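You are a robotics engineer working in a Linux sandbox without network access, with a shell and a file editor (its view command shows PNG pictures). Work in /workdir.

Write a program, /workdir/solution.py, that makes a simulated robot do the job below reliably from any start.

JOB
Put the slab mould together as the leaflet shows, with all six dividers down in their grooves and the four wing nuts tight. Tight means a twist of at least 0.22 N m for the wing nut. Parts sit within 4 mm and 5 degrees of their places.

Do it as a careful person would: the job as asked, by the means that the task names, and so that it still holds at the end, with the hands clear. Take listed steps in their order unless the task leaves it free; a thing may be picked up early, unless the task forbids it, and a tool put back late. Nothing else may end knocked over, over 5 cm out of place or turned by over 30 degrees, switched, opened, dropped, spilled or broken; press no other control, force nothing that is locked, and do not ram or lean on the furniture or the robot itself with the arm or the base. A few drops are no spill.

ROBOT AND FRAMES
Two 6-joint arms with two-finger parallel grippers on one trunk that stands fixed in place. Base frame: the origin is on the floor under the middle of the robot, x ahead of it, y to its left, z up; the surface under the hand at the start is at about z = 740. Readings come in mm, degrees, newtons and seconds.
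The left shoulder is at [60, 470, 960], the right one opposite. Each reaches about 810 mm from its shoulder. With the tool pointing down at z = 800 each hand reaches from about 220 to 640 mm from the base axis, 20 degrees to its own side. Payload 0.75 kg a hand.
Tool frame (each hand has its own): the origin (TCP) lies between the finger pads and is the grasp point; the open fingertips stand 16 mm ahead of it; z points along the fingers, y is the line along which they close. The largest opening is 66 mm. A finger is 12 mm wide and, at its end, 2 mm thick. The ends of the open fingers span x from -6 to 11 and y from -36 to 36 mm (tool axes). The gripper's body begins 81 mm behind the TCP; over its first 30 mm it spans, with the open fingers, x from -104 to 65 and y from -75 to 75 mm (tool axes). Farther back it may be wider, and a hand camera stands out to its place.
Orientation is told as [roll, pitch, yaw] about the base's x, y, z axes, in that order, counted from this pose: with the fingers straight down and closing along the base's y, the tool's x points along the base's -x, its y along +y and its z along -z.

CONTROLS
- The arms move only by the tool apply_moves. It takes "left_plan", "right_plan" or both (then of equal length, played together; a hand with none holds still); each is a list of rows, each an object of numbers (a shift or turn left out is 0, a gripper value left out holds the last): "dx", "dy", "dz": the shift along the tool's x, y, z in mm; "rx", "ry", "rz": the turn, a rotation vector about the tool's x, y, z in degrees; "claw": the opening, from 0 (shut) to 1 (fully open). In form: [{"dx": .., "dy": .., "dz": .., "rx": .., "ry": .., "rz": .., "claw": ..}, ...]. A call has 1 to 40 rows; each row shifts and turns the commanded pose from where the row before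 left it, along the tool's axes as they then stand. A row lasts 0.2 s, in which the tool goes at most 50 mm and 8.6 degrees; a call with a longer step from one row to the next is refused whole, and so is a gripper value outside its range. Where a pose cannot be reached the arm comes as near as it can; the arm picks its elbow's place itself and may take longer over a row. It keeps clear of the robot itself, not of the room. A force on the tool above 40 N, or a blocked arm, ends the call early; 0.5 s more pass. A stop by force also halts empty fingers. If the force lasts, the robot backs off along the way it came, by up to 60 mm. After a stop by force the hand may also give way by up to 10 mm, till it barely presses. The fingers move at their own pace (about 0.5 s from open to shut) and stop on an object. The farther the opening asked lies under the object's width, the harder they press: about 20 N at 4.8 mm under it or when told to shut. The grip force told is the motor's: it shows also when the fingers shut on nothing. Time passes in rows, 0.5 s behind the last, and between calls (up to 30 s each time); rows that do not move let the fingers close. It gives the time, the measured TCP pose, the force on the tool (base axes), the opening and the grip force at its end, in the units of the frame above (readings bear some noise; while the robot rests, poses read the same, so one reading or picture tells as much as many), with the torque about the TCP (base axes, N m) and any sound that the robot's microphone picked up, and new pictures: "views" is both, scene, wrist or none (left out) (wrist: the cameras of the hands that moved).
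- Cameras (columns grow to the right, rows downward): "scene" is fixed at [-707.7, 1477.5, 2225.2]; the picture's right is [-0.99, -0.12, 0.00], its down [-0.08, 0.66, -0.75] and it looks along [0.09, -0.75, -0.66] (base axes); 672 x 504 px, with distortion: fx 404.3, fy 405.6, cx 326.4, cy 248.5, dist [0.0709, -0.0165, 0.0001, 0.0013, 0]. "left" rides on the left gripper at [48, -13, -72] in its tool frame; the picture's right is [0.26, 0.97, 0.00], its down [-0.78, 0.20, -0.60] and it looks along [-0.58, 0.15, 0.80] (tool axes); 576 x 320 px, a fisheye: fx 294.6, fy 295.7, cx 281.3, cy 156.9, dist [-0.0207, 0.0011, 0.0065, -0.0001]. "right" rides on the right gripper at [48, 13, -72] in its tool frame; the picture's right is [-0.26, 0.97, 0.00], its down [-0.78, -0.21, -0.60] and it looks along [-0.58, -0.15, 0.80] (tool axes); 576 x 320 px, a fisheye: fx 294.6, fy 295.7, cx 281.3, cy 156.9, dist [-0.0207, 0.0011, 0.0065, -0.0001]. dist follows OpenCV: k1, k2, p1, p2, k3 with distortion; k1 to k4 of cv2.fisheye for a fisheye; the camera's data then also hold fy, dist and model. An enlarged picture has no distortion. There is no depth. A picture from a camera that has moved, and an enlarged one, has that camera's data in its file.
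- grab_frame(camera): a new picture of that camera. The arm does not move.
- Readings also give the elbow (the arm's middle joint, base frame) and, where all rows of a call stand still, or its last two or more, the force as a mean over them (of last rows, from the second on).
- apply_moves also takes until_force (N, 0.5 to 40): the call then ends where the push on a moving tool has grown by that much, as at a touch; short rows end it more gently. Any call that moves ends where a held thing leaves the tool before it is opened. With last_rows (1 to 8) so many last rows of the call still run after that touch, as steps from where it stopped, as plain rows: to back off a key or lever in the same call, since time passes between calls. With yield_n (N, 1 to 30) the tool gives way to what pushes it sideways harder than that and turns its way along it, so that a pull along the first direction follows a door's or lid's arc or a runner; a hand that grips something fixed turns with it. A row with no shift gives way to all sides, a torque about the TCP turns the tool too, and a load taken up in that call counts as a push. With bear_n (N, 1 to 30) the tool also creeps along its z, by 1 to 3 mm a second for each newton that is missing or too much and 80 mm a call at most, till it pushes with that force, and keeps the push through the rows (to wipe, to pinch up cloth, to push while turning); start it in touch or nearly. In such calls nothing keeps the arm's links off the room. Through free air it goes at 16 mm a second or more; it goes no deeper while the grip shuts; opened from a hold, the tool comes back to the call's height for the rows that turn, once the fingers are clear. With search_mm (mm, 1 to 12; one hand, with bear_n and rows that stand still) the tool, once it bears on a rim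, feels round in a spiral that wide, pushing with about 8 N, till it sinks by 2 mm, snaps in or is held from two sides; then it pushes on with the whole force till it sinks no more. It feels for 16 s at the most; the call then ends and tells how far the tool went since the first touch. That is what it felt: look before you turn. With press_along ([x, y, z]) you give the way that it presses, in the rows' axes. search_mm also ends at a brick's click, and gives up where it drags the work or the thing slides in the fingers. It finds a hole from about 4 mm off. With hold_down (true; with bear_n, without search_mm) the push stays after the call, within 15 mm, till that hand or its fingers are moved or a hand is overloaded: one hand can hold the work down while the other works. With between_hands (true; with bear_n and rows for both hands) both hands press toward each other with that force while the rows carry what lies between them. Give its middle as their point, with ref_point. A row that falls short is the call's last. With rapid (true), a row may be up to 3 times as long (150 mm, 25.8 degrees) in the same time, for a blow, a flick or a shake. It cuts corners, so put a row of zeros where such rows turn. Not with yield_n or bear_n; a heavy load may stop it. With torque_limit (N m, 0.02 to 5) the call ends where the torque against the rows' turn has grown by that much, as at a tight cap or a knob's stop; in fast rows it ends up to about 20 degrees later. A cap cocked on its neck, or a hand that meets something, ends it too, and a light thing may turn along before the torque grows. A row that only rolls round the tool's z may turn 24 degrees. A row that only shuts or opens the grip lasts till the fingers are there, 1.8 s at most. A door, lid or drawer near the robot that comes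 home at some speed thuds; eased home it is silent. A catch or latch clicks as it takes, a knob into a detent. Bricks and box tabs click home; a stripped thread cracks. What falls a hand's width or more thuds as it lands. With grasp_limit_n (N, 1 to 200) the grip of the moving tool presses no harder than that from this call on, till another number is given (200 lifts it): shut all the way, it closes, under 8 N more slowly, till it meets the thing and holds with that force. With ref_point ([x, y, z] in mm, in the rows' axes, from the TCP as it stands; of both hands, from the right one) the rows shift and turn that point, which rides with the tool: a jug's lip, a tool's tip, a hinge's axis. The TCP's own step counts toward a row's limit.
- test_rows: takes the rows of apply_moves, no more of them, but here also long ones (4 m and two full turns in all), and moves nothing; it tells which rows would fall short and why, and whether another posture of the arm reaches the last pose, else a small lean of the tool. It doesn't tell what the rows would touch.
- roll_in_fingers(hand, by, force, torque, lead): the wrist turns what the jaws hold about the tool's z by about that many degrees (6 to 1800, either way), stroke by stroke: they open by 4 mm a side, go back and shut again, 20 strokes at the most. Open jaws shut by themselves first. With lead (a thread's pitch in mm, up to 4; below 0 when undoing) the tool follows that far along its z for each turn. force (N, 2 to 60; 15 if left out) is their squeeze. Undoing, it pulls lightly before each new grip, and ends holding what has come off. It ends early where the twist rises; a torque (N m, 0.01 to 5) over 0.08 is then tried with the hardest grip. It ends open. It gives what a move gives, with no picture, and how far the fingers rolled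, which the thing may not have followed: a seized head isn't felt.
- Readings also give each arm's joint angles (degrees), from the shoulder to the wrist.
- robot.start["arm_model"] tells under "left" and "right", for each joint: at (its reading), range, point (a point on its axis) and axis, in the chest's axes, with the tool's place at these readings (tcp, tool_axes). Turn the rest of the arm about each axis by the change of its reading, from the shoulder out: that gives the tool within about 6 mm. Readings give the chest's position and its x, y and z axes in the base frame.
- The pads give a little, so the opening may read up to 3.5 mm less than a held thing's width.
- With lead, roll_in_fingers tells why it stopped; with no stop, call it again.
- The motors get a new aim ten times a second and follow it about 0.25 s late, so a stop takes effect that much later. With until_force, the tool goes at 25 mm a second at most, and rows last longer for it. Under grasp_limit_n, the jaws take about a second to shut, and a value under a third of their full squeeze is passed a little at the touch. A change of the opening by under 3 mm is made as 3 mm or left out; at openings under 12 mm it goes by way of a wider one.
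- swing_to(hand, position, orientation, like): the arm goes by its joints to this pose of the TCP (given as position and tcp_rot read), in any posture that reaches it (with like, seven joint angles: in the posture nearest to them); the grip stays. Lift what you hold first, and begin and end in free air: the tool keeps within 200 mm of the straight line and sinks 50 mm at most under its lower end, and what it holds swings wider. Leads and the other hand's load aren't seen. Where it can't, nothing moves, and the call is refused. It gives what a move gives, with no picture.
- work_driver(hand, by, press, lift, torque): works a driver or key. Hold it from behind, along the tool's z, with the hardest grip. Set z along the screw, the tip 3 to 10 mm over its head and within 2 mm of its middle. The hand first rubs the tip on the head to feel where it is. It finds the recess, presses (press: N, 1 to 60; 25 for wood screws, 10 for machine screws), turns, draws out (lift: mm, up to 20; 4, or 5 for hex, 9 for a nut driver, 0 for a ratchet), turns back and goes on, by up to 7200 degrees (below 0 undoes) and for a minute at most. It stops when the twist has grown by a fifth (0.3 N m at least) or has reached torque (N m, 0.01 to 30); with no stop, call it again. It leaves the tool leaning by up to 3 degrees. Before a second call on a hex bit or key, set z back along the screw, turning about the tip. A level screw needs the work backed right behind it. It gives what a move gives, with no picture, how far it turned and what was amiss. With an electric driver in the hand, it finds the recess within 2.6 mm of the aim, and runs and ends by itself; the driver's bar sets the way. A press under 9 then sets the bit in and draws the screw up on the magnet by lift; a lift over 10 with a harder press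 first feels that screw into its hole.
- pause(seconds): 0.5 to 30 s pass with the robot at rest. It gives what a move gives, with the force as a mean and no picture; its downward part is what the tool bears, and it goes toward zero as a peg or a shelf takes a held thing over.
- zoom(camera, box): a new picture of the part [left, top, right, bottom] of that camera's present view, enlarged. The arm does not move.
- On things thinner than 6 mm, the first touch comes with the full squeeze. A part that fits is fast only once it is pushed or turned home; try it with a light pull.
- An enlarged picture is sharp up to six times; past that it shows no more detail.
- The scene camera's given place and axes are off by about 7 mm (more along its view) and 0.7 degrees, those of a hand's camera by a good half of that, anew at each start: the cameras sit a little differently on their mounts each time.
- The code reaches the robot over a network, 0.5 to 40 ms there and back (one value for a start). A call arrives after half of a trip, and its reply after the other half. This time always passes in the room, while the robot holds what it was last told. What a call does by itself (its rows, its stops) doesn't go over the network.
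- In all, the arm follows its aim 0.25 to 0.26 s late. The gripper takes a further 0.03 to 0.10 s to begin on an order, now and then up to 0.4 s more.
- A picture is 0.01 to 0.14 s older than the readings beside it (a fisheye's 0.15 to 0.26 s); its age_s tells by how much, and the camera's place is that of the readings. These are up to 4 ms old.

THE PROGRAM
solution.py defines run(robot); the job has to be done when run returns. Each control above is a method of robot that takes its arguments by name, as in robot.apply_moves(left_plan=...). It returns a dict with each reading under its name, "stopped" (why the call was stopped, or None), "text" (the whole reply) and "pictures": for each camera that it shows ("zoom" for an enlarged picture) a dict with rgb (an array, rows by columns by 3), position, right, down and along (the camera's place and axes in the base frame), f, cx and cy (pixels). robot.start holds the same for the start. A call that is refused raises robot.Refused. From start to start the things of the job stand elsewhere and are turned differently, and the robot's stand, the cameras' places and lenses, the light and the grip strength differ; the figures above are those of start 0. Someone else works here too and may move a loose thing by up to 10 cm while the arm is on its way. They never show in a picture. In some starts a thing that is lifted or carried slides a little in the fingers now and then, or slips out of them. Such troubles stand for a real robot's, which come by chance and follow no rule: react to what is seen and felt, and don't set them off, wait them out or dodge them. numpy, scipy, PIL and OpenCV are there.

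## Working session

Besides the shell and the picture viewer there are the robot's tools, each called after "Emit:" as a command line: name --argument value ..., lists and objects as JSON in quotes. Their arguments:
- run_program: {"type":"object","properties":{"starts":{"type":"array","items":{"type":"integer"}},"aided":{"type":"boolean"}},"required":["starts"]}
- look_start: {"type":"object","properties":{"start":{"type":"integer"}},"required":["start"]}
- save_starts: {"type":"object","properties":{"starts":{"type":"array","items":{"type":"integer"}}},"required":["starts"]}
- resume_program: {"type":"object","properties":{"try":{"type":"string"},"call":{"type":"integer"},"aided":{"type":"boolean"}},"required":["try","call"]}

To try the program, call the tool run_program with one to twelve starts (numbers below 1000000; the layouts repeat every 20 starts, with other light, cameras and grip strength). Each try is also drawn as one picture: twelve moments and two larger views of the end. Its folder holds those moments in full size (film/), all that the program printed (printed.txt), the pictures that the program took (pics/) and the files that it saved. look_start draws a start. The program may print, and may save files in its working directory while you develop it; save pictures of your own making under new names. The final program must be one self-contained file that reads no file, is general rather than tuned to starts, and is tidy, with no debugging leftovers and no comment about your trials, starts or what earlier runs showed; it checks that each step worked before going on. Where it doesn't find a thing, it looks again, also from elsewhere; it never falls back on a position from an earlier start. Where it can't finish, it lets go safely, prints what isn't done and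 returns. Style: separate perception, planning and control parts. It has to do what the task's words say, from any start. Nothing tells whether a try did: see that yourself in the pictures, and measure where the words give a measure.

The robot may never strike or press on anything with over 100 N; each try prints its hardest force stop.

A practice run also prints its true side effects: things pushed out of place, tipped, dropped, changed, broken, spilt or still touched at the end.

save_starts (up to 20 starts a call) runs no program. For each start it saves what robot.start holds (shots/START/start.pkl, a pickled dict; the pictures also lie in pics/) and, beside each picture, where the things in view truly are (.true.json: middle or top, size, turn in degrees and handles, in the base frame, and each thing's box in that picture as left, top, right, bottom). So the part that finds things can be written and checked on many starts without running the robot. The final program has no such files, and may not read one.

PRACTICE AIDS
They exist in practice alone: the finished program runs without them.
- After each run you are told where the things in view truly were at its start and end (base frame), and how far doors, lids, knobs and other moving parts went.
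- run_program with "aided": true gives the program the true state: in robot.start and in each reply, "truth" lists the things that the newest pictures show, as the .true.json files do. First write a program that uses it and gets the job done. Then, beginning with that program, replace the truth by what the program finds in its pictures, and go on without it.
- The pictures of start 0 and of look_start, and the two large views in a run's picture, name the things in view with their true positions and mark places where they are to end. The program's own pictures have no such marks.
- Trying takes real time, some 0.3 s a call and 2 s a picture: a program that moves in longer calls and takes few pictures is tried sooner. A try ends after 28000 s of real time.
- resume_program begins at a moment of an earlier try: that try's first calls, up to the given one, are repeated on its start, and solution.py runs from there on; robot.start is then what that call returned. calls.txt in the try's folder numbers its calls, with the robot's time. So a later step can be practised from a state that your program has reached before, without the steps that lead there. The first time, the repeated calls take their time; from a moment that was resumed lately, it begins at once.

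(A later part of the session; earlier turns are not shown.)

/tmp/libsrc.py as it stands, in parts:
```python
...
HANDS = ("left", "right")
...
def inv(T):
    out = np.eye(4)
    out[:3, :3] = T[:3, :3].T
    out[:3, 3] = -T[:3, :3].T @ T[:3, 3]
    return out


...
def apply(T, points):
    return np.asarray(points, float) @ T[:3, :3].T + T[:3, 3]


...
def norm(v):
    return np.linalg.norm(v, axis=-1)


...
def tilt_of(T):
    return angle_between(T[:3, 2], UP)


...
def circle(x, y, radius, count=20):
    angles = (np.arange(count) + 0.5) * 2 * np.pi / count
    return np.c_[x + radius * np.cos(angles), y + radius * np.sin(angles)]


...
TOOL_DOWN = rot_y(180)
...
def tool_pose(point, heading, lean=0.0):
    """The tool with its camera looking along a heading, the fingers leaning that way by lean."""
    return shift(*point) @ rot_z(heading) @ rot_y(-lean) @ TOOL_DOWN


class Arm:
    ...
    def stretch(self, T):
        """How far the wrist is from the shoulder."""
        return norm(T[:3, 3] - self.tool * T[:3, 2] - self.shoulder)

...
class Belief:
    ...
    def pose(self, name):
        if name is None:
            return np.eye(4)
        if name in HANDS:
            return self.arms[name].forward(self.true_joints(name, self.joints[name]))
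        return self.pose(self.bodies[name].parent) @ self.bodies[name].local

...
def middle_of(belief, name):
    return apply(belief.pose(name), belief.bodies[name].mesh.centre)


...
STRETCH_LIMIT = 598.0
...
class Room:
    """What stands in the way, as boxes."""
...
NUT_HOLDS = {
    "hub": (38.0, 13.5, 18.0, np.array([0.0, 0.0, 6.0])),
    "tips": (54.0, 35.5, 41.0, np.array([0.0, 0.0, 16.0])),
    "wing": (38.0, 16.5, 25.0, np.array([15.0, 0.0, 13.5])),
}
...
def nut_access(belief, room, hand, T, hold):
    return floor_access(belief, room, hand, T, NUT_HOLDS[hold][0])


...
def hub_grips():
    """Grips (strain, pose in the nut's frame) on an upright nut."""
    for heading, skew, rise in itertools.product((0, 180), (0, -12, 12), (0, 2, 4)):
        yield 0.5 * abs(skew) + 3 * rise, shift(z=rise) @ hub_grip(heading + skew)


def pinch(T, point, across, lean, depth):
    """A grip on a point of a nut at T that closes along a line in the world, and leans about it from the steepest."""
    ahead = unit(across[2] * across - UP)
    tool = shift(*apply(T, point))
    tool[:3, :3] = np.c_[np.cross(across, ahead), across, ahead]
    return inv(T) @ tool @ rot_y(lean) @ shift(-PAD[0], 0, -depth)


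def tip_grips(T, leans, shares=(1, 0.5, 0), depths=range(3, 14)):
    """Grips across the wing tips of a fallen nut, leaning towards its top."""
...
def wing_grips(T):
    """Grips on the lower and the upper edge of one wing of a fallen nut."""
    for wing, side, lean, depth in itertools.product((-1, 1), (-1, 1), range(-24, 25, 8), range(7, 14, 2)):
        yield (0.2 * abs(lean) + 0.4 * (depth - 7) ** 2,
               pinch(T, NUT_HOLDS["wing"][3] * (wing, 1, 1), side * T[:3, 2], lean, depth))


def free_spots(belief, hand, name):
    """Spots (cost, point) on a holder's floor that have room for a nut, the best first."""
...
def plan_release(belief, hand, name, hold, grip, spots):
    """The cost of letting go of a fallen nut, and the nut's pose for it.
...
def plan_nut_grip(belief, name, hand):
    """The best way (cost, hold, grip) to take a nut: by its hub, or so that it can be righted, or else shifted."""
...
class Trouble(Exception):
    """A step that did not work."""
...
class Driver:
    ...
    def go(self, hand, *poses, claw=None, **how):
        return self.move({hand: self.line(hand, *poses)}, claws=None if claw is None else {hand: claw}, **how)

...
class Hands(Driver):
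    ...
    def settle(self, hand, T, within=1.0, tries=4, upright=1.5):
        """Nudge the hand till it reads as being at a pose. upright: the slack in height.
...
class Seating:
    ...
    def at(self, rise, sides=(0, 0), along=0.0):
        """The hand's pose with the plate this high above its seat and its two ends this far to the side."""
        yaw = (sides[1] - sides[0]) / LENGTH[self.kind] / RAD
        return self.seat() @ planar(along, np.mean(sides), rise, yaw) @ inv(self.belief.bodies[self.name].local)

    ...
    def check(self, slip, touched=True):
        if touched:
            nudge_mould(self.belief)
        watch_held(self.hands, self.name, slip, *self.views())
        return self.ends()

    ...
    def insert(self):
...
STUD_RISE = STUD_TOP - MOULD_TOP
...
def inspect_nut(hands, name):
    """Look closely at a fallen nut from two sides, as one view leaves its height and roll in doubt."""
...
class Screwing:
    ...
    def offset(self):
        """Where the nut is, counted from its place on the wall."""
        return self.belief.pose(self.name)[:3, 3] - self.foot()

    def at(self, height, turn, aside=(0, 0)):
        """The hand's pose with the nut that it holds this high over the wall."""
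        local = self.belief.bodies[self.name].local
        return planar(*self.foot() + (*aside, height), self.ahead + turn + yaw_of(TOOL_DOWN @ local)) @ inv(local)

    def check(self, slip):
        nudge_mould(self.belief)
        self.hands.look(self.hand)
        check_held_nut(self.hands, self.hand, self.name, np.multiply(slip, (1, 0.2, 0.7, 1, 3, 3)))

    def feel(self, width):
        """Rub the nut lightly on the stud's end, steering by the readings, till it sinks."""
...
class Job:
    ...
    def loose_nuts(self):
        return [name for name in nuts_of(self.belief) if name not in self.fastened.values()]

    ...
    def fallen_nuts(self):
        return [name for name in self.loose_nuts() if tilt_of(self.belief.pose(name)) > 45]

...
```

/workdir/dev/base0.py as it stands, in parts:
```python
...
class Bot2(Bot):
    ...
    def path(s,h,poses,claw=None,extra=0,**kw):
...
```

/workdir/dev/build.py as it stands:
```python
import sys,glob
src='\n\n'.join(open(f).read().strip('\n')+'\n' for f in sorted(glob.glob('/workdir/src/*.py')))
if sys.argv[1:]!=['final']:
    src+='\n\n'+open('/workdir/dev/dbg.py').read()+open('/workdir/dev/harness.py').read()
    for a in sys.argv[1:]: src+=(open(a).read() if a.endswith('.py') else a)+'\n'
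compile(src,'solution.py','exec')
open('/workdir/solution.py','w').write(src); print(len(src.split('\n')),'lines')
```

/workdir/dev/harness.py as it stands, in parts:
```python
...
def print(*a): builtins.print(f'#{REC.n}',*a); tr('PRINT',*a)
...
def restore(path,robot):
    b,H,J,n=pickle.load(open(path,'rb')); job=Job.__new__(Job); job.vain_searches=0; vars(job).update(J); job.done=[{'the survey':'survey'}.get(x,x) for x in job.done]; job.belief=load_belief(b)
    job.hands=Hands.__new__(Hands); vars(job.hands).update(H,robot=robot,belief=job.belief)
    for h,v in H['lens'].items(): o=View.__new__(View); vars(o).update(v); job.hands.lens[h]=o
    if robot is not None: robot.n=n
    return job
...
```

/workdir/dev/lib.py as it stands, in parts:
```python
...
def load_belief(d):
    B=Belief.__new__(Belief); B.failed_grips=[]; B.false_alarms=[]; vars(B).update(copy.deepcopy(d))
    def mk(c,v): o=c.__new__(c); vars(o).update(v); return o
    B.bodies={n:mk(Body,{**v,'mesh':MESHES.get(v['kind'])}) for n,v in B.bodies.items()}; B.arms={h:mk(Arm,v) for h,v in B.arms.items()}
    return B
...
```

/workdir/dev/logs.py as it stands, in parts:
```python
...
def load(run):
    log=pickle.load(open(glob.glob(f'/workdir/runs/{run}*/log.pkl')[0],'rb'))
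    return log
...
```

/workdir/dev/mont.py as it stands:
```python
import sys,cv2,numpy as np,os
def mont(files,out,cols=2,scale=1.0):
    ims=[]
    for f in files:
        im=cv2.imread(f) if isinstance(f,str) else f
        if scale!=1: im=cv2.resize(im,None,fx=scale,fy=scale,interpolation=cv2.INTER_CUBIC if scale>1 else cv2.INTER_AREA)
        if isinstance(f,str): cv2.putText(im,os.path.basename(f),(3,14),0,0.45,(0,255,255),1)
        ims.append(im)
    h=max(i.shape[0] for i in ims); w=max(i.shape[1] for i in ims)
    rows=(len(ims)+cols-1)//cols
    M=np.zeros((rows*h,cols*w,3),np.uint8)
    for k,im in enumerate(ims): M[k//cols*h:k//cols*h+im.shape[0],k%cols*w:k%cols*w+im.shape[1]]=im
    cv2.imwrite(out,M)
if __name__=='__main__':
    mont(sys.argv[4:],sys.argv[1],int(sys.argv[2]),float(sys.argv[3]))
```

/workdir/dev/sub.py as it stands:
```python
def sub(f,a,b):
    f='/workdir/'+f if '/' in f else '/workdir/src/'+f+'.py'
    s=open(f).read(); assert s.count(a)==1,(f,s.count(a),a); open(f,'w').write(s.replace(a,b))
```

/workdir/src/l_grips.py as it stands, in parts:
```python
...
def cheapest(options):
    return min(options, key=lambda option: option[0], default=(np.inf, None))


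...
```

```bash
cd /workdir; cp -r src src_bak5; cat > /tmp/ed.py <<'E'
import sys; sys.path.insert(0,'/workdir/dev')
from sub import sub
sub('r_nuts','''    def feel(self, width):
        """Rub the nut lightly on the stud's end, steering by the readings, till it sinks."""
        aside, height = np.zeros(2), STUD_RISE + 2.5
''','''    def feel(self, aim, width):
        """Rub the nut lightly on the stud's end, steering it to an aim by the readings, till it sinks."""
        aside, height = aim, STUD_RISE + 2.5
''')
sub('r_nuts','''            if self.offset()[2] < STUD_RISE + 1.5:
                aside = np.clip(aside - 0.8 * self.offset()[:2], -5, 5)
''','''            if self.offset()[2] < STUD_RISE + 3:
                aside = np.clip(aside + 0.8 * (aim - self.offset()[:2]), -5, 5)
''')
sub('r_nuts','''        for attempt in range(5):
            hands.go(hand, self.at(STUD_RISE + 5, self.FIRST_TURN), speed=8)
            self.check(0.2)
            hands.settle(hand, self.at(STUD_RISE + 3, self.FIRST_TURN), 0.7, upright=1.2)
            self.feel(1.0 + 0.4 * attempt)
            self.check(0.8)
            if self.offset()[2] < STUD_RISE - 3 and norm(self.offset()[:2]) < 2.5:
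''','''        for attempt, aim in enumerate(self.AIMS):
            hands.go(hand, self.at(STUD_RISE + 5, self.FIRST_TURN, aim), speed=8)
            self.check(0.2)
            hands.settle(hand, self.at(STUD_RISE + 3, self.FIRST_TURN, aim), 0.7, upright=1.2)
            self.feel(aim, min(1.0 + 0.4 * attempt, 2.0))
            self.check(0.8)
            if self.offset()[2] < STUD_RISE - 3 and norm(self.offset()[:2]) < 5:
''')
sub('r_nuts','''    FIRST_TURN, LAST_TURN = 155.0, -85.0
''','''    FIRST_TURN, LAST_TURN = 155.0, -85.0
    AIMS = np.r_[np.zeros((2, 2)), circle(0, 0, 1.4, 6)[[2, 5, 3, 0, 4, 1]]]
''')
sub('l_nuts','''    """Grips across the wing tips of a fallen nut, leaning towards its top."""''','''    """Grips across the wing tips of a nut; on a fallen one they lean towards its top."""''')
sub('l_nuts','''        grip = pinch(T, NUT_HOLDS["tips"][3], across, lean * np.sign(np.cross(T[:3, 2], across)[2]), depth)''',
'''        topward = np.copysign(1, np.cross(T[:3, 2], across)[2])
        grip = pinch(T, NUT_HOLDS["tips"][3], across, lean * topward, depth)''')
sub('l_nuts','''def plan_nut_grip(belief, name, hand):
    """The best way (cost, hold, grip) to take a nut: by its hub, or so that it can be righted, or else shifted."""
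    room, T, best = Room(belief, [name]), belief.pose(name), (np.inf, None, None)

    def best_of(hold, grips):
        return cheapest((strain + nut_access(belief, room, hand, T @ grip, hold), grip) for strain, grip in grips)

    if belief.arms[hand].stretch(tool_pose(T[:3, 3], 0)) > STRETCH_LIMIT + 100:
        return best
    if tilt_of(T) < 45:
        cost, grip = best_of("hub", hub_grips())
        return cost, "hub", grip
    spots = free_spots(belief, hand, name)
    for hold, grips in (*(("tips", tip_grips(T, leans)) for leans in ((44, 40), (36, 32), (28, 24))),
                        ("wing", wing_grips(T)), ("tips", tip_grips(T, range(-16, 17, 8)))):
        cost, grip = best_of(hold, grips)
''','''def best_nut_grip(belief, name, hand, hold, grips):
    """The cheapest (cost, grip) of these grips on a nut."""
    room, T = Room(belief, [name]), belief.pose(name)
    if belief.arms[hand].stretch(tool_pose(T[:3, 3], 0)) > STRETCH_LIMIT + 100:
        return np.inf, None
    return cheapest((strain + nut_access(belief, room, hand, T @ grip, hold), grip) for strain, grip in grips)


def plan_righting(belief, name, hand):
    """The best way (cost, hold, grip) to take a nut so that it can be stood up in a free spot, or else shifted."""
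    T, spots, best = belief.pose(name), free_spots(belief, hand, name), (np.inf, None, None)
    ways = [("tips", tip_grips(T, range(-24, 25, 8)))]
    if tilt_of(T) > 45:
        ways = [*(("tips", tip_grips(T, leans)) for leans in ((44, 40), (36, 32), (28, 24))),
                ("wing", wing_grips(T)), ("tips", tip_grips(T, range(-16, 17, 8)))]
    for hold, grips in ways:
        cost, grip = best_nut_grip(belief, name, hand, hold, grips)
''')
sub('z_job','''    def right_nut(self, name):
        """Stand a fallen nut up on a holder, or lay it there so that this can be done next. False if it can't be had."""
        belief, hands = self.belief, self.hands
        inspect_nut(hands, name)
        if name not in self.fallen_nuts():
            return True
        cost, hold, grip, hand = cheapest((*plan_nut_grip(belief, name, hand), hand) for hand in HANDS)
''','''    def hub_holds(self, name):
        """The ways (cost, hand, grip) in which the hands can take a nut by its hub."""
        holds = [(cost, hand, grip) for hand in HANDS if name not in self.fallen_nuts()
                 for cost, grip in [best_nut_grip(self.belief, name, hand, "hub", hub_grips())]]
        return [hold for hold in holds if hold[0] < np.inf]

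    def right_nut(self, name):
        """Stand a nut up in a free spot, or lay it there so that this can be done next. False if it can't be had."""
        belief, hands = self.belief, self.hands
        inspect_nut(hands, name)
        if self.hub_holds(name):
            return True
        cost, hold, grip, hand = cheapest((*plan_righting(belief, name, hand), hand) for hand in HANDS)
''')
sub('z_job','''            upright = [name for name in self.loose_nuts() if name not in self.fallen_nuts()]
            cost, taker, name, grip = cheapest(
                [(cost + 40 * (taker != hand), taker, name, grip) for name, taker in itertools.product(upright, HANDS)
                 for cost, _, grip in [plan_nut_grip(belief, name, taker)]] + [(np.inf, None, None, None)])
            if cost == np.inf:
                if not any(self.right_nut(name) for name in self.fallen_nuts()):
                    raise Trouble("no further nut can be found and reached")
                continue
''','''            holds = [(cost + 40 * (taker != hand), taker, name, grip)
                     for name in self.loose_nuts() for cost, taker, grip in self.hub_holds(name)]
            if not holds:
                if not any(self.right_nut(name) for name in self.loose_nuts()):
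                    raise Trouble("no further nut can be found and reached")
                continue
            _, taker, name, grip = cheapest(holds)
''')
E
python3 /tmp/ed.py; grep -n "plan_nut_grip" src/* dev/*.py; cat src/l_grips.py
```

```text
dev/nutplan.py:6:    t=time.time(); c,hold,g=plan_nut_grip(B,n,'left')
# ----------------------------------------------------------------------------
# Planning: where the walls and dividers go and how they are held
# ----------------------------------------------------------------------------

PAD = np.array([3.0, 0.0, 11.0])
OPENING = {"side": 38.0, "end": 30.0, "long": 22.0, "short": 22.0}
GRIP_DEPTHS = {24.0: 0.0, 15.0: 14.0}  # how far under a part's top the pads are, and the cost of that
HOVER, LINE_UP, ENTRY_HOVER = 58.0, 38.0, 24.0
SEATING_PLACES = {"side": (0, 8, 16), "end": (0, 12, 30, 45), "long": (0, 8, 42, 50), "short": (0, 12, 46)}
PASSING_COST, HAND_SPACING = 30.0, 16.0
FACES, EDGES = 1, 2

# Each seat: the kind of part, its pose on the base, and the seats whose grooves hold it.
SIDES, ENDS = ("side -", "side +"), ("end -", "end +")
SEATS = {
    "side -": ("side", planar(0, -STUD_V, BASE_SIZE[2], 0), ()),
    "side +": ("side", planar(0, STUD_V, BASE_SIZE[2], 180), ()),
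    "end -": ("end", planar(-END_U, 0, BASE_SIZE[2], -90), SIDES),
    "end +": ("end", planar(END_U, 0, BASE_SIZE[2], 90), SIDES),
    **{f"long {k}": ("long", planar(0, v, BASE_SIZE[2], 0), ENDS) for k, v in enumerate((-LONG_V, LONG_V))},
    **{f"short {k}": ("short", planar(u, 0, BASE_SIZE[2], 90), SIDES) for k, u in enumerate(SHORT_U)},
}


def cheapest(options):
    return min(options, key=lambda option: option[0], default=(np.inf, None))


def ranked(options):
    """The options of finite cost, the cheapest first."""
    return sorted((option for option in options if option[0] < np.inf), key=lambda option: option[0])


def seat_pose(belief, seat, filled):
    """A seat in the world, following the grooves of the walls as they really stand."""
    kind, local, walls = SEATS[seat]
    base = belief.pose("base")
    if not walls:
        return base @ local
    misses = []
    for wall in walls:
        nominal = SEATS[wall][1]
        groove = apply(nominal, ((inv(nominal) @ local)[0, 3], 0, HEIGHT))
        misses.append(apply(inv(base @ local) @ belief.pose(filled[wall]) @ inv(nominal), groove))
    middle, span = (misses[0] + misses[1]) / 2, misses[1] - misses[0]
    return base @ local @ planar(middle[0], middle[1], 0, np.arctan(span[1] / span[0]) / RAD)


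def seat_turns(kind):
    """A divider fits either way round."""
    return (np.eye(4), rot_z(180)) if kind in ("long", "short") else (np.eye(4),)


def is_seated(belief, name, seat, within=3.0):
    kind = belief.bodies[name].kind
    corners = np.array([(x * LENGTH[kind] / 2, 0, z) for x in (-1, 1) for z in (0, HEIGHT)])
    return any(np.abs(apply(inv(seat @ turn) @ belief.pose(name), corners) - corners).max() < within
               for turn in seat_turns(kind))


def standing_places(belief, kind):
    """The slots and the seats in which a kind of part can stand."""
    return ([belief.pose(holder) @ shift(x, y, HOLDER_FLOOR) for holder, slots in SLOTS.items() for _, x, y in slots]
            + [belief.pose("base") @ local for part, local, _ in SEATS.values() if part == kind])


def entry_height(kind):
    """How far above its seat a part first meets the studs or grooves."""
    return STUD_TOP - BASE_SIZE[2] if kind == "side" else HEIGHT


def plate_grip(along, heading, lean, depth):
    """The tool's pose in the part's frame, with the pads on its faces."""
    return tool_pose((along, 0, HEIGHT - depth), heading, lean) @ shift(*-PAD)


def pinched(grip):
    """The axis of a part along which a grip closes: FACES or EDGES."""
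    return FACES if abs(grip[FACES, 1]) > 0.7 else EDGES


def opening_for(kind, grip):
    return OPENING[kind] if pinched(grip) == FACES else MAX_GAP - 1


def seating_grips(kind):
    """Grips (strain, pose in the part's frame) to seat a part with, the mildest first."""
    places = {sign * x for x in SEATING_PLACES[kind] for sign in (-1, 1)}
    return ranked((0.4 * abs(lean) + 0.012 * lean ** 2 + 0.3 * abs(along) + 0.01 * along ** 2 + GRIP_DEPTHS[depth],
                   plate_grip(along, heading, lean, depth)) for along, heading, lean, depth
                  in itertools.product(sorted(places), (0, 180), range(-32, 37, 4), GRIP_DEPTHS))


def outward_grips(along, leans, depth):
    """Grips (strain, pose) towards either end of a part and leaning that way."""
    return [(0.4 * lean, plate_grip(side * along, heading, lean * side * (1 if heading else -1), depth))
            for lean in leans for side in (-1, 1) for heading in (0, 180)]


def passing_grips(kind):
    """Grips that leave room for the other hand."""
    along = {"side": 60, "end": 72, "long": 92, "short": 74}[kind]
    return [(strain + cost, grip) for depth, cost in GRIP_DEPTHS.items()
            for strain, grip in outward_grips(along, range(8, 45, 4), depth)]


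def salvage_grips(kind):
    """Grips on a fallen part: across its edges, or on its faces from an end."""
    places = {"side": (0, 35, 50), "end": (0, 15, 50), "long": (0, 46, 92), "short": (0, 12, 50, 70)}[kind]
    for along, face, heading, lean, beyond in itertools.product(
            {sign * x for x in places for sign in (-1, 1)}, (-90, 90), (0, 180), range(-24, 25, 12), (6.0, 1.3)):
        flat = shift(along, 0, HEIGHT / 2) @ rot_x(face)
        yield (20 + 0.3 * abs(along) + 0.4 * abs(lean) - 2 * beyond,
               flat @ tool_pose((0, 0, -beyond), heading, lean) @ shift(-PAD[0], 0, -TIP_Z))
    if kind != "side":
        for depth, aside in itertools.product((13, 22, 31), (0, -4, 4)):
            for strain, grip in outward_grips(LENGTH[kind] / 2 - 7, range(40, 81, 10), depth):
                yield 30 + strain + abs(aside), shift(y=aside) @ grip


def discredit(belief, T):
    """The extra cost of a tool pose that is like one in which a grip has failed."""
    return 25.0 * sum(norm((T - failed)[:3, 3]) < 8 and (T * failed)[:3, :3].sum() > 2.9
                      for failed in belief.failed_grips)


def access(belief, room, hand, T, gap, rises, least=2.5):
    """How unhandy it is to work at a pose and at these heights above it; inf where it can't be done."""
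    spare = np.inf
    for rise in rises:
        spare = min(spare, ease(belief, hand, raised(T, rise)))
        if spare < least - 2.5:
            return np.inf
    clear = room.clearance(apply(T, hand_points(gap)))
    return np.inf if clear < least else 0.7 * max(22 - spare, 0) + 2 * max(6 - clear, 0) + discredit(belief, T)


def floor_access(belief, room, hand, T, gap):
    """The same for a pose whose fingertips may come down to the floor, though not close beside a step in it."""
    spare = min(ease(belief, hand, raised(T, rise)) for rise in (0, 45))
    if spare < 0:
        return np.inf
    points = hand_points(gap)
    z, points = points[:, 2], apply(T, points)
    tips, fingers, palm = (room.clearance(points[part]) for part in (z > 5, (z < 5) & (z > -60), z < -60))
    if tips < -0.8 or fingers < 1.0 or palm < 5:
        return np.inf
    beside = room.clearance(points[z > -60] + 5 * UP)
    return (0.7 * max(22 - spare, 0) + 1.2 * max(16 - palm, 0) + 4 * max(4 - beside, 0) ** 2
            + discredit(belief, T))


def seating_cost(belief, room, hand, kind, seat, grip, least=2.5):
    """The cost of seating a part with a grip, and the better way round for it."""
    rises = (0, entry_height(kind) + ENTRY_HOVER)
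    return cheapest((access(belief, room, hand, seat @ turn @ grip, THICKNESS[kind] + 10, rises, least), turn)
                    for turn in seat_turns(kind))


def seating_turn(belief, name, seat):
    """The way round in which a part can be seated as it is held; None if it needs another grip."""
    kind, grip = belief.bodies[name].kind, inv(belief.bodies[name].local)
    if pinched(grip) == FACES and abs(apply(grip, PAD)[0]) < max(SEATING_PLACES[kind]) + 14:
        cost, turn = seating_cost(belief, Room(belief), belief.carrier(name), kind, seat, grip, -2.5)
        return turn if cost < np.inf else None


def seating_holds(belief, room, kind, seat):
    """Holds (cost, hand, grip) with which a part can be seated."""
    return ranked((strain + seating_cost(belief, room, hand, kind, seat, grip)[0], hand, grip)
                  for (strain, grip), hand in itertools.product(seating_grips(kind), HANDS))


def meeting_place(belief, kind, grips):
    """A pose in the air for a part at which both hands reach their grips on it, or None."""
    both = grips["left"] + grips["right"]
    level = rot_x(-np.arctan2(both[1, 2], -both[2, 2]) / RAD) @ shift(*-both[:3, 3] / 2)
    yaw = 90 - bearing(*(apply(level @ grips[hand], (0, 0, -100)) for hand in ("right", "left")))
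    points = np.concatenate([body_points(MESHES[kind], 400), *(apply(grip, PALM_POINTS) for grip in grips.values())])
    options = [(0, None)]
    for x, y, turn, pitch in itertools.product((300, 340), (0, -40, 40), range(-45, 46, 15), (0, -12, 12)):
        T = planar(x, y, 0, turn) @ rot_x(pitch) @ rot_z(yaw) @ level
        T = shift(z=TABLE_Z + STUD_TOP + 30 - apply(T, points)[:, 2].min()) @ T
        spare = min(ease(belief, hand, raised(T @ grip, rise)) for hand, grip in grips.items() for rise in (0, HOVER))
        options.append((0.03 * abs(turn) + 0.2 * abs(pitch) - min(spare, 30), T))
    return cheapest(options)[1]


def plan_pass(belief, kind, holds, seatings, limit=np.inf):
    """The best (cost, one of the holds, the other hand's grip, the meeting place) for handing a part over.

    Where the other hand can't seat the part, it takes it in such a way that it can hand it back.
    """
    takings = seatings + [(200 + strain / 2 + abs(tilt_of(grip @ TOOL_DOWN) - 32), hand, grip)
                          for strain, grip in passing_grips(kind) for hand in HANDS]
    pairs = ranked((PASSING_COST + hold[0] + cost, hold, grip) for hold in holds[:80]
                   for cost, hand, grip in takings if hand != hold[1])
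    for cost, hold, grip in pairs:
        if cost >= limit:
            break
        giver, held = hold[1:3]
        if all(hands_apart(held, shift(z=rise) @ grip) > HAND_SPACING for rise in (0, HOVER / 2, HOVER)):
            meeting = meeting_place(belief, kind, {giver: held, OTHER[giver]: grip})
            if meeting is not None:
                return cost, hold, grip, meeting
    return np.inf, None, None, None


def plan_fetch(belief, names, seat):
    """The best (hand, grip, part) to take for a seat, to seat it straight away or by way of the other hand."""
    kind, rooms = belief.bodies[names[0]].kind, {name: Room(belief, [name]) for name in names}
    seatings = seating_holds(belief, Room(belief, names), kind, seat)

    def taking(name, hand, grip):
        T = belief.pose(name) @ grip
        if tilt_of(T @ TOOL_DOWN) > 75:
            return np.inf
        if pinched(grip) == EDGES:
            return floor_access(belief, rooms[name], hand, T, opening_for(kind, grip))
        return access(belief, rooms[name], hand, T, OPENING[kind], (0, HOVER))

    best = (np.inf, None)
    for (cost, hand, grip), name in itertools.product(seatings, names):
        if cost < best[0]:
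            best = cheapest([best, (cost + taking(name, hand, grip), hand, grip, name)])
    if best[0] > PASSING_COST:
        fallen = [name for name in names if belief.bodies[name].parent is None]
        grips = [(*grip, name) for grip in passing_grips(kind) for name in names]
        grips += [(*grip, name) for grip in salvage_grips(kind) for name in fallen]
        holds = ranked((strain + taking(name, hand, grip), hand, grip, name)
                       for strain, grip, name in grips for hand in HANDS)
        best = plan_pass(belief, kind, holds, seatings, best[0])[1] or best
    return best[1:] if best[0] < np.inf else None


def plan_rest(belief, name):
    """A pose in which a held plate can be left: in a free slot, or else on the bare table."""
    hand, body, room = belief.carrier(name), belief.bodies[name], Room(belief)
    points, held = body_points(body.mesh, 10), tool_pose((0, 0, 0), 0) @ body.local
    held = shift(z=TABLE_Z - apply(held, points)[:, 2].min()) @ held
    places = [belief.pose(holder) @ planar(x, y, HOLDER_FLOOR, turn) for holder, slots in SLOTS.items()
              for kind, x, y in slots if kind == body.kind for turn in (0, 180)]
    places += [planar(x, y, 0, turn) @ held for x in (420, 360, 480, 540) for y in range(-400, 701, 50)
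               for turn in (0, 45, -45, 90, -90)]
    for T in places:
        if (room.clearance(apply(shift(z=2) @ T, points)) > 0.5
                and access(belief, room, hand, T @ inv(body.local), body.mesh.high[1] + 20, (0, 45), -1.0) < np.inf):
            return T
    return None
```

```bash
cd /workdir; python3 dev/build.py; cat dev/lib.py | head -20; cat > /tmp/t1.py <<'E'
import sys; sys.path.insert(0,'/workdir/dev')
from logs import *
import time
job=restore('/workdir/runs/030_start137/ck807.pkl',None)
B=job.belief
for n in job.loose_nuts():
    print(n,middle_of(B,n).round(1),tilt_of(B.pose(n)),job.hub_holds(n))
    for h in HANDS:
        t=time.time(); c,hold,g=plan_righting(B,n,h); print(h,c,hold,time.time()-t)
        if g is not None: print(apply(inv(g),NUT_HOLDS['tips'][3]).round(1),tilt_of(B.pose(n)@g@TOOL_DOWN), plan_release(B,h,n,hold,g,free_spots(B,h,n)))
E
cd /tmp; python3 /tmp/t1.py
```

```text
3303 lines
import glob,os,pickle,sys,time
def source(upto='z'):
    return ''.join(open(f).read() for f in sorted(glob.glob('/workdir/src/*.py')) if os.path.basename(f)[0]<=upto)
open('/tmp/libsrc.py','w').write(source())
exec(compile(source(),'/tmp/libsrc.py','exec'))
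exec(open('/workdir/dev/dbg.py').read())
from mont import mont
def load_belief(d):
    B=Belief.__new__(Belief); B.failed_grips=[]; B.false_alarms=[]; vars(B).update(copy.deepcopy(d))
    def mk(c,v): o=c.__new__(c); vars(o).update(v); return o
    B.bodies={n:mk(Body,{**v,'mesh':MESHES.get(v['kind'])}) for n,v in B.bodies.items()}; B.arms={h:mk(Arm,v) for h,v in B.arms.items()}
    return B
def load_view(v):
    o=View.__new__(View); vars(o).update(v); return oTraceback (most recent call last):
  File "/tmp/t1.py", line 4, in <module>
    job=restore('/workdir/runs/030_start137/ck807.pkl',None)
        ^^^^^^^
NameError: name 'restore' is not defined
```

```bash
cd /workdir; cat >> dev/logs.py <<'E'
def job_at(path):
    b,H,J,n=pickle.load(open(glob.glob('/workdir/runs/'+path)[0],'rb')); job=Job.__new__(Job); job.vain_searches=0; vars(job).update(J); job.belief=load_belief(b); return job
E
sed -i "s#restore('/workdir/runs/030_start137/ck807.pkl',None)#job_at('030_start137/ck807.pkl')#" /tmp/t1.py; cd /tmp; python3 /tmp/t1.py; grep -v "   fit" /workdir/runs/030_start137/trace.txt | awk -F'[# ]' '$2>=780 && $2<=1200' | cut -c1-140 | tail -40
```

```text
nut #2 [287.  311.6 751.8] 0.11756649349441067 []
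left 1.247740405608827 tips 0.6879112720489502
[3. 0. 3.] 24.000000897490676 (np.float64(1.2477060285213657), array([[  0.34,   0.94,   0.  , 387.37],
       [ -0.94,   0.34,   0.  , 321.27],
       [  0.  ,  -0.  ,   1.  , 750.02],
       [  0.  ,   0.  ,   0.  ,   1.  ]]))
right inf None 0.13440632820129395
#783 sight h 1.5 turn -85 off [-0.3 -1.6 21.5] nut #3 [273.2 -80.2 821.4] tilt 0 yaw -22 roll 0 
#796 !! apply_moves: ['stopped in row 9 (right hand): the torque grew by the amount asked; the commanded pose is now the measured one']
#796 stroke True -0.27 -53 gap 14.6 [ 1.6 -1.7 20.2]
#803 tighten True 0.5 -79 gap 14.9 [ 1.9 -1.7 20.3]
#807 sight h 0.2 turn -82 off [-0.1  4.4 57.9] nut #3 [275.  -81.7 820.1] tilt 0 yaw 9 roll 0 
#807 down [-0.1 -0.1  0.2] nut #3 [275.  -81.7 820.1] tilt 0 yaw 9 roll 0 
#807 CHECKPOINT  ['wing nut 3'] t 1217.4
#807 PRINT wing nut 4: no further nut can be found and reached
#807 CHECKPOINT trouble ['wing nut 3'] t 1217.4
#808 PRINT wing nut 4: no further nut can be found and reached
#808 CHECKPOINT trouble ['wing nut 3'] t 1219.2
#808 PRINT wing nut 4: no further nut can be found and reached
#808 CHECKPOINT trouble ['wing nut 3'] t 1219.2
#808 PRINT wing nut 4: no further nut can be found and reached
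#808 CHECKPOINT trouble ['wing nut 3'] t 1219.2
#808 PRINT wing nut 4: no further nut can be found and reached
#808 CHECKPOINT trouble ['wing nut 3'] t 1219.2
#808 PRINT wing nut 4: no further nut can be found and reached
#816 review side - [ 0.4  0.1  0.4 -0.4  1.1  0.6]
#816 review side + [-0.   0.5  0.8  0.   0.9  0.4]
#816 review end - [-0.   0.4  0.7  0.   1.   0.5]
#816 review end + [ 0.8  0.2  0.4 -0.8  0.1  1. ]
#816 review long 0 [-0.2  0.9  0.6  0.2  0.4  0.4]
#816 review long 1 [-0.1  1.1  0.7  0.1  0.4  0.6]
#816 review short 0 [ 0.2  0.3  1.1 -0.2  0.5  0.6]
#816 review short 1 [-0.5  0.5  1.1  0.5  0.1  0.8]
#816 review short 2 [ 0.1  0.1  0.9 -0.1  0.4  1.2]
#816 review short 3 [ 1.   0.9  1.2 -1.   0.7  0.8]
#816 CHECKPOINT  ['review'] t 1231.1
#817 PRINT Not done: wing nut 4
```

```bash
cd /workdir; python3 dev/build.py 'RESUME="030_start137/ck807.pkl"'
```

```text
3304 lines
```

Emit:
resume_program --try "030_start137" --call 807

```text
start 137: the program ran to its end; ended at 1421 s after 113 calls; force stops 0; side effects: none; picture: runs/031_start137/film.png
truly, at the start (base frame, mm): slab mould base middle [483.0, 61.0, 780.0], turned -96.0 degrees; mould side middle [451.0, 464.0, 775.0], turned 4.0 degrees; mould end middle [513.0, 372.0, 775.0], turned 4.0 degrees; long divider middle [455.0, -145.0, 775.0], turned 0.0 degrees; mould side middle [455.0, 414.0, 775.0], turned 4.0 degrees; mould end middle [516.0, 328.0, 775.0], turned 4.0 degrees; long divider middle [455.0, -185.0, 775.0], turned 0.0 degrees; short divider middle [455.0, -225.0, 775.0], turned 0.0 degrees; short divider middle [455.0, -265.0, 775.0], turned 0.0 degrees; short divider middle [455.0, -305.0, 775.0], turned 0.0 degrees; short divider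 middle [455.0, -345.0, 775.0], turned 0.0 degrees; wing nut middle [390.0, 365.0, 762.0], turned 4.0 degrees; wing nut middle [393.0, 319.0, 762.0], turned 4.0 degrees; wing nut middle [333.0, 362.0, 762.0], turned 4.0 degrees; wing nut middle [312.0, 303.0, 758.0], turned 51.0 degrees; divider holder middle [455.0, -245.0, 752.0], turned -90.0 degrees
truly, at the end (base frame, mm): slab mould base middle [374.0, 58.0, 780.0], turned -89.0 degrees; mould side middle [469.0, 59.0, 783.0], turned 91.0 degrees; mould end middle [372.0, 178.0, 783.0], turned -179.0 degrees; long divider middle [345.0, 58.0, 783.0], turned -89.0 degrees; mould side middle [279.0, 56.0, 783.0], turned -89.0 degrees; mould end middle [376.0, -62.0, 783.0], turned 1.0 degrees; long divider middle [403.0, 59.0, 783.0], turned -89.0 degrees; short divider middle [375.0, -11.0, 783.0], turned -179.0 degrees; short divider middle [374.0, 35.0, 783.0], turned -179.0 degrees; short divider middle [373.0, 81.0, 783.0], turned 1.0 degrees; short divider middle [374.0, 127.0, 783.0], turned -179.0 degrees; wing nut middle [277.0, 196.0, 820.0], turned 77.0 degrees; wing nut middle [471.0, -79.0, 820.0], turned -22.0 degrees; wing nut middle [281.0, -82.0, 820.0], turned 9.0 degrees; wing nut middle [467.0, 199.0, 820.0], turned -91.0 degrees; wall holder middle [456.0, 394.0, 752.0], turned -86.0 degrees
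#920 The mould is together and its nuts are tight.
s/031_start137 calls 920 pics 33 real 406 cpu 11 done 19
```

```bash
cd /workdir; ls runs | tail -3; grep -v "   fit" runs/031_start137/trace.txt | cut -c1-140 | head -24; python3 dev/build.py; tail -3 solution.py
```

```text
030_start143
030_start146
031_start137
#810 sight True nut #2 [287.3 312.1 754.3] tilt 1 yaw 100 roll -0  in tool [-51.5  13.1 109. ] gap 65.7
#813 sight True nut #2 [287.3 311.4 752.5] tilt 0 yaw 101 roll -0  in tool [-56.7  15.1 111. ] gap 65.7
#813 == take left nut #2 tips askew 0 lean 0
#816 sight True nut #2 [287.4 311.1 753.5] tilt 0 yaw 100 roll 0  in tool [ 0.  -0.7 51.4] gap 53.9
#819 sight True nut #2 [287.4 311.1 753.4] tilt 1 yaw 100 roll 0  in tool [2.9 0.6 7.1] gap 53.9
#822 sight True nut #2 [286.7 311.4 784. ] tilt 1 yaw 100 roll 0  in tool [2.9 0.1 7. ] gap 38.8
#822 set down [387. 321. 750.] tilt 0 lean 0
#825 sight True nut #2 [385.4 320.8 789.9] tilt 0 yaw -90 roll 0  in tool [2.7 0.2 7.3] gap 38.8
#830 spot [388. 322. 762.] nut #2 [386.2 322.6 761.9] tilt 0 yaw 91 roll 0 
#830 right_nut True nut #2
#830 == take left nut #2 hub askew 0 lean 0
#833 sight True nut #2 [387.2 321.8 762.1] tilt 0 yaw 91 roll 0  in tool [ 0.9  1.2 53.5] gap 37.8
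#836 sight True nut #2 [387.2 321.6 762.1] tilt 0 yaw 90 roll 0  in tool [ 1.3 -0.3  3.7] gap 37.8
#840 sight True nut #2 [388.8 320.3 792.5] tilt 0 yaw 91 roll -0  in tool [0.4 0.2 5.1] gap 15.8
#843 sight True nut #2 [459.4 200.1 852.6] tilt 0 yaw 121 roll 0  in tool [0.5 0.2 4.9] gap 15.8
#843 on stud [-0.3  0.5 32.7] lag [0. 0. 0.]
#846 sight True nut #2 [459.7 199.4 838. ] tilt 0 yaw 121 roll -0  in tool [0.5 0.1 5. ] gap 15.8
#846 on stud [ 0.2 -0.  18.1] lag [0. 0. 0.]
#853 sight True nut #2 [458.8 199.1 827. ] tilt 0 yaw 121 roll 0  in tool [0.6 0.1 4.9] gap 15.8
#853 on stud [ 0.1 -0.3  7.1] lag [-0.9  0.4  2.9]
#858 sight h 5.8 turn -84 off [ 0.9 -1.5 23.1] nut #2 [458.9 198.8 825.7] tilt 0 yaw -118 roll -0 
#874 sight h 3.8 turn -84 off [ 0.4 -0.6 21.5] nut #2 [459.8 198.6 823.7] tilt 0 yaw -99 roll 0 
#888 sight h 1.6 turn -85 off [ 0.6 -0.4 19.7] nut #2 [459.5 198.3 821.5] tilt 0 yaw -115 roll 0 
#899 !! apply_moves: ['stopped in row 10 (left hand): the torque grew by the amount asked; the commanded pose is now the measured one']
3303 lines
    except Exception: print(traceback.format_exc()[-900:])
    finally:
        REC.save(); builtins.print(os.getcwd()[-14:],'calls',REC.n,'pics',REC.pics,'real',round(time.time()-t0),'cpu',round(time.process_time()),'done',len(JOB.done))
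```

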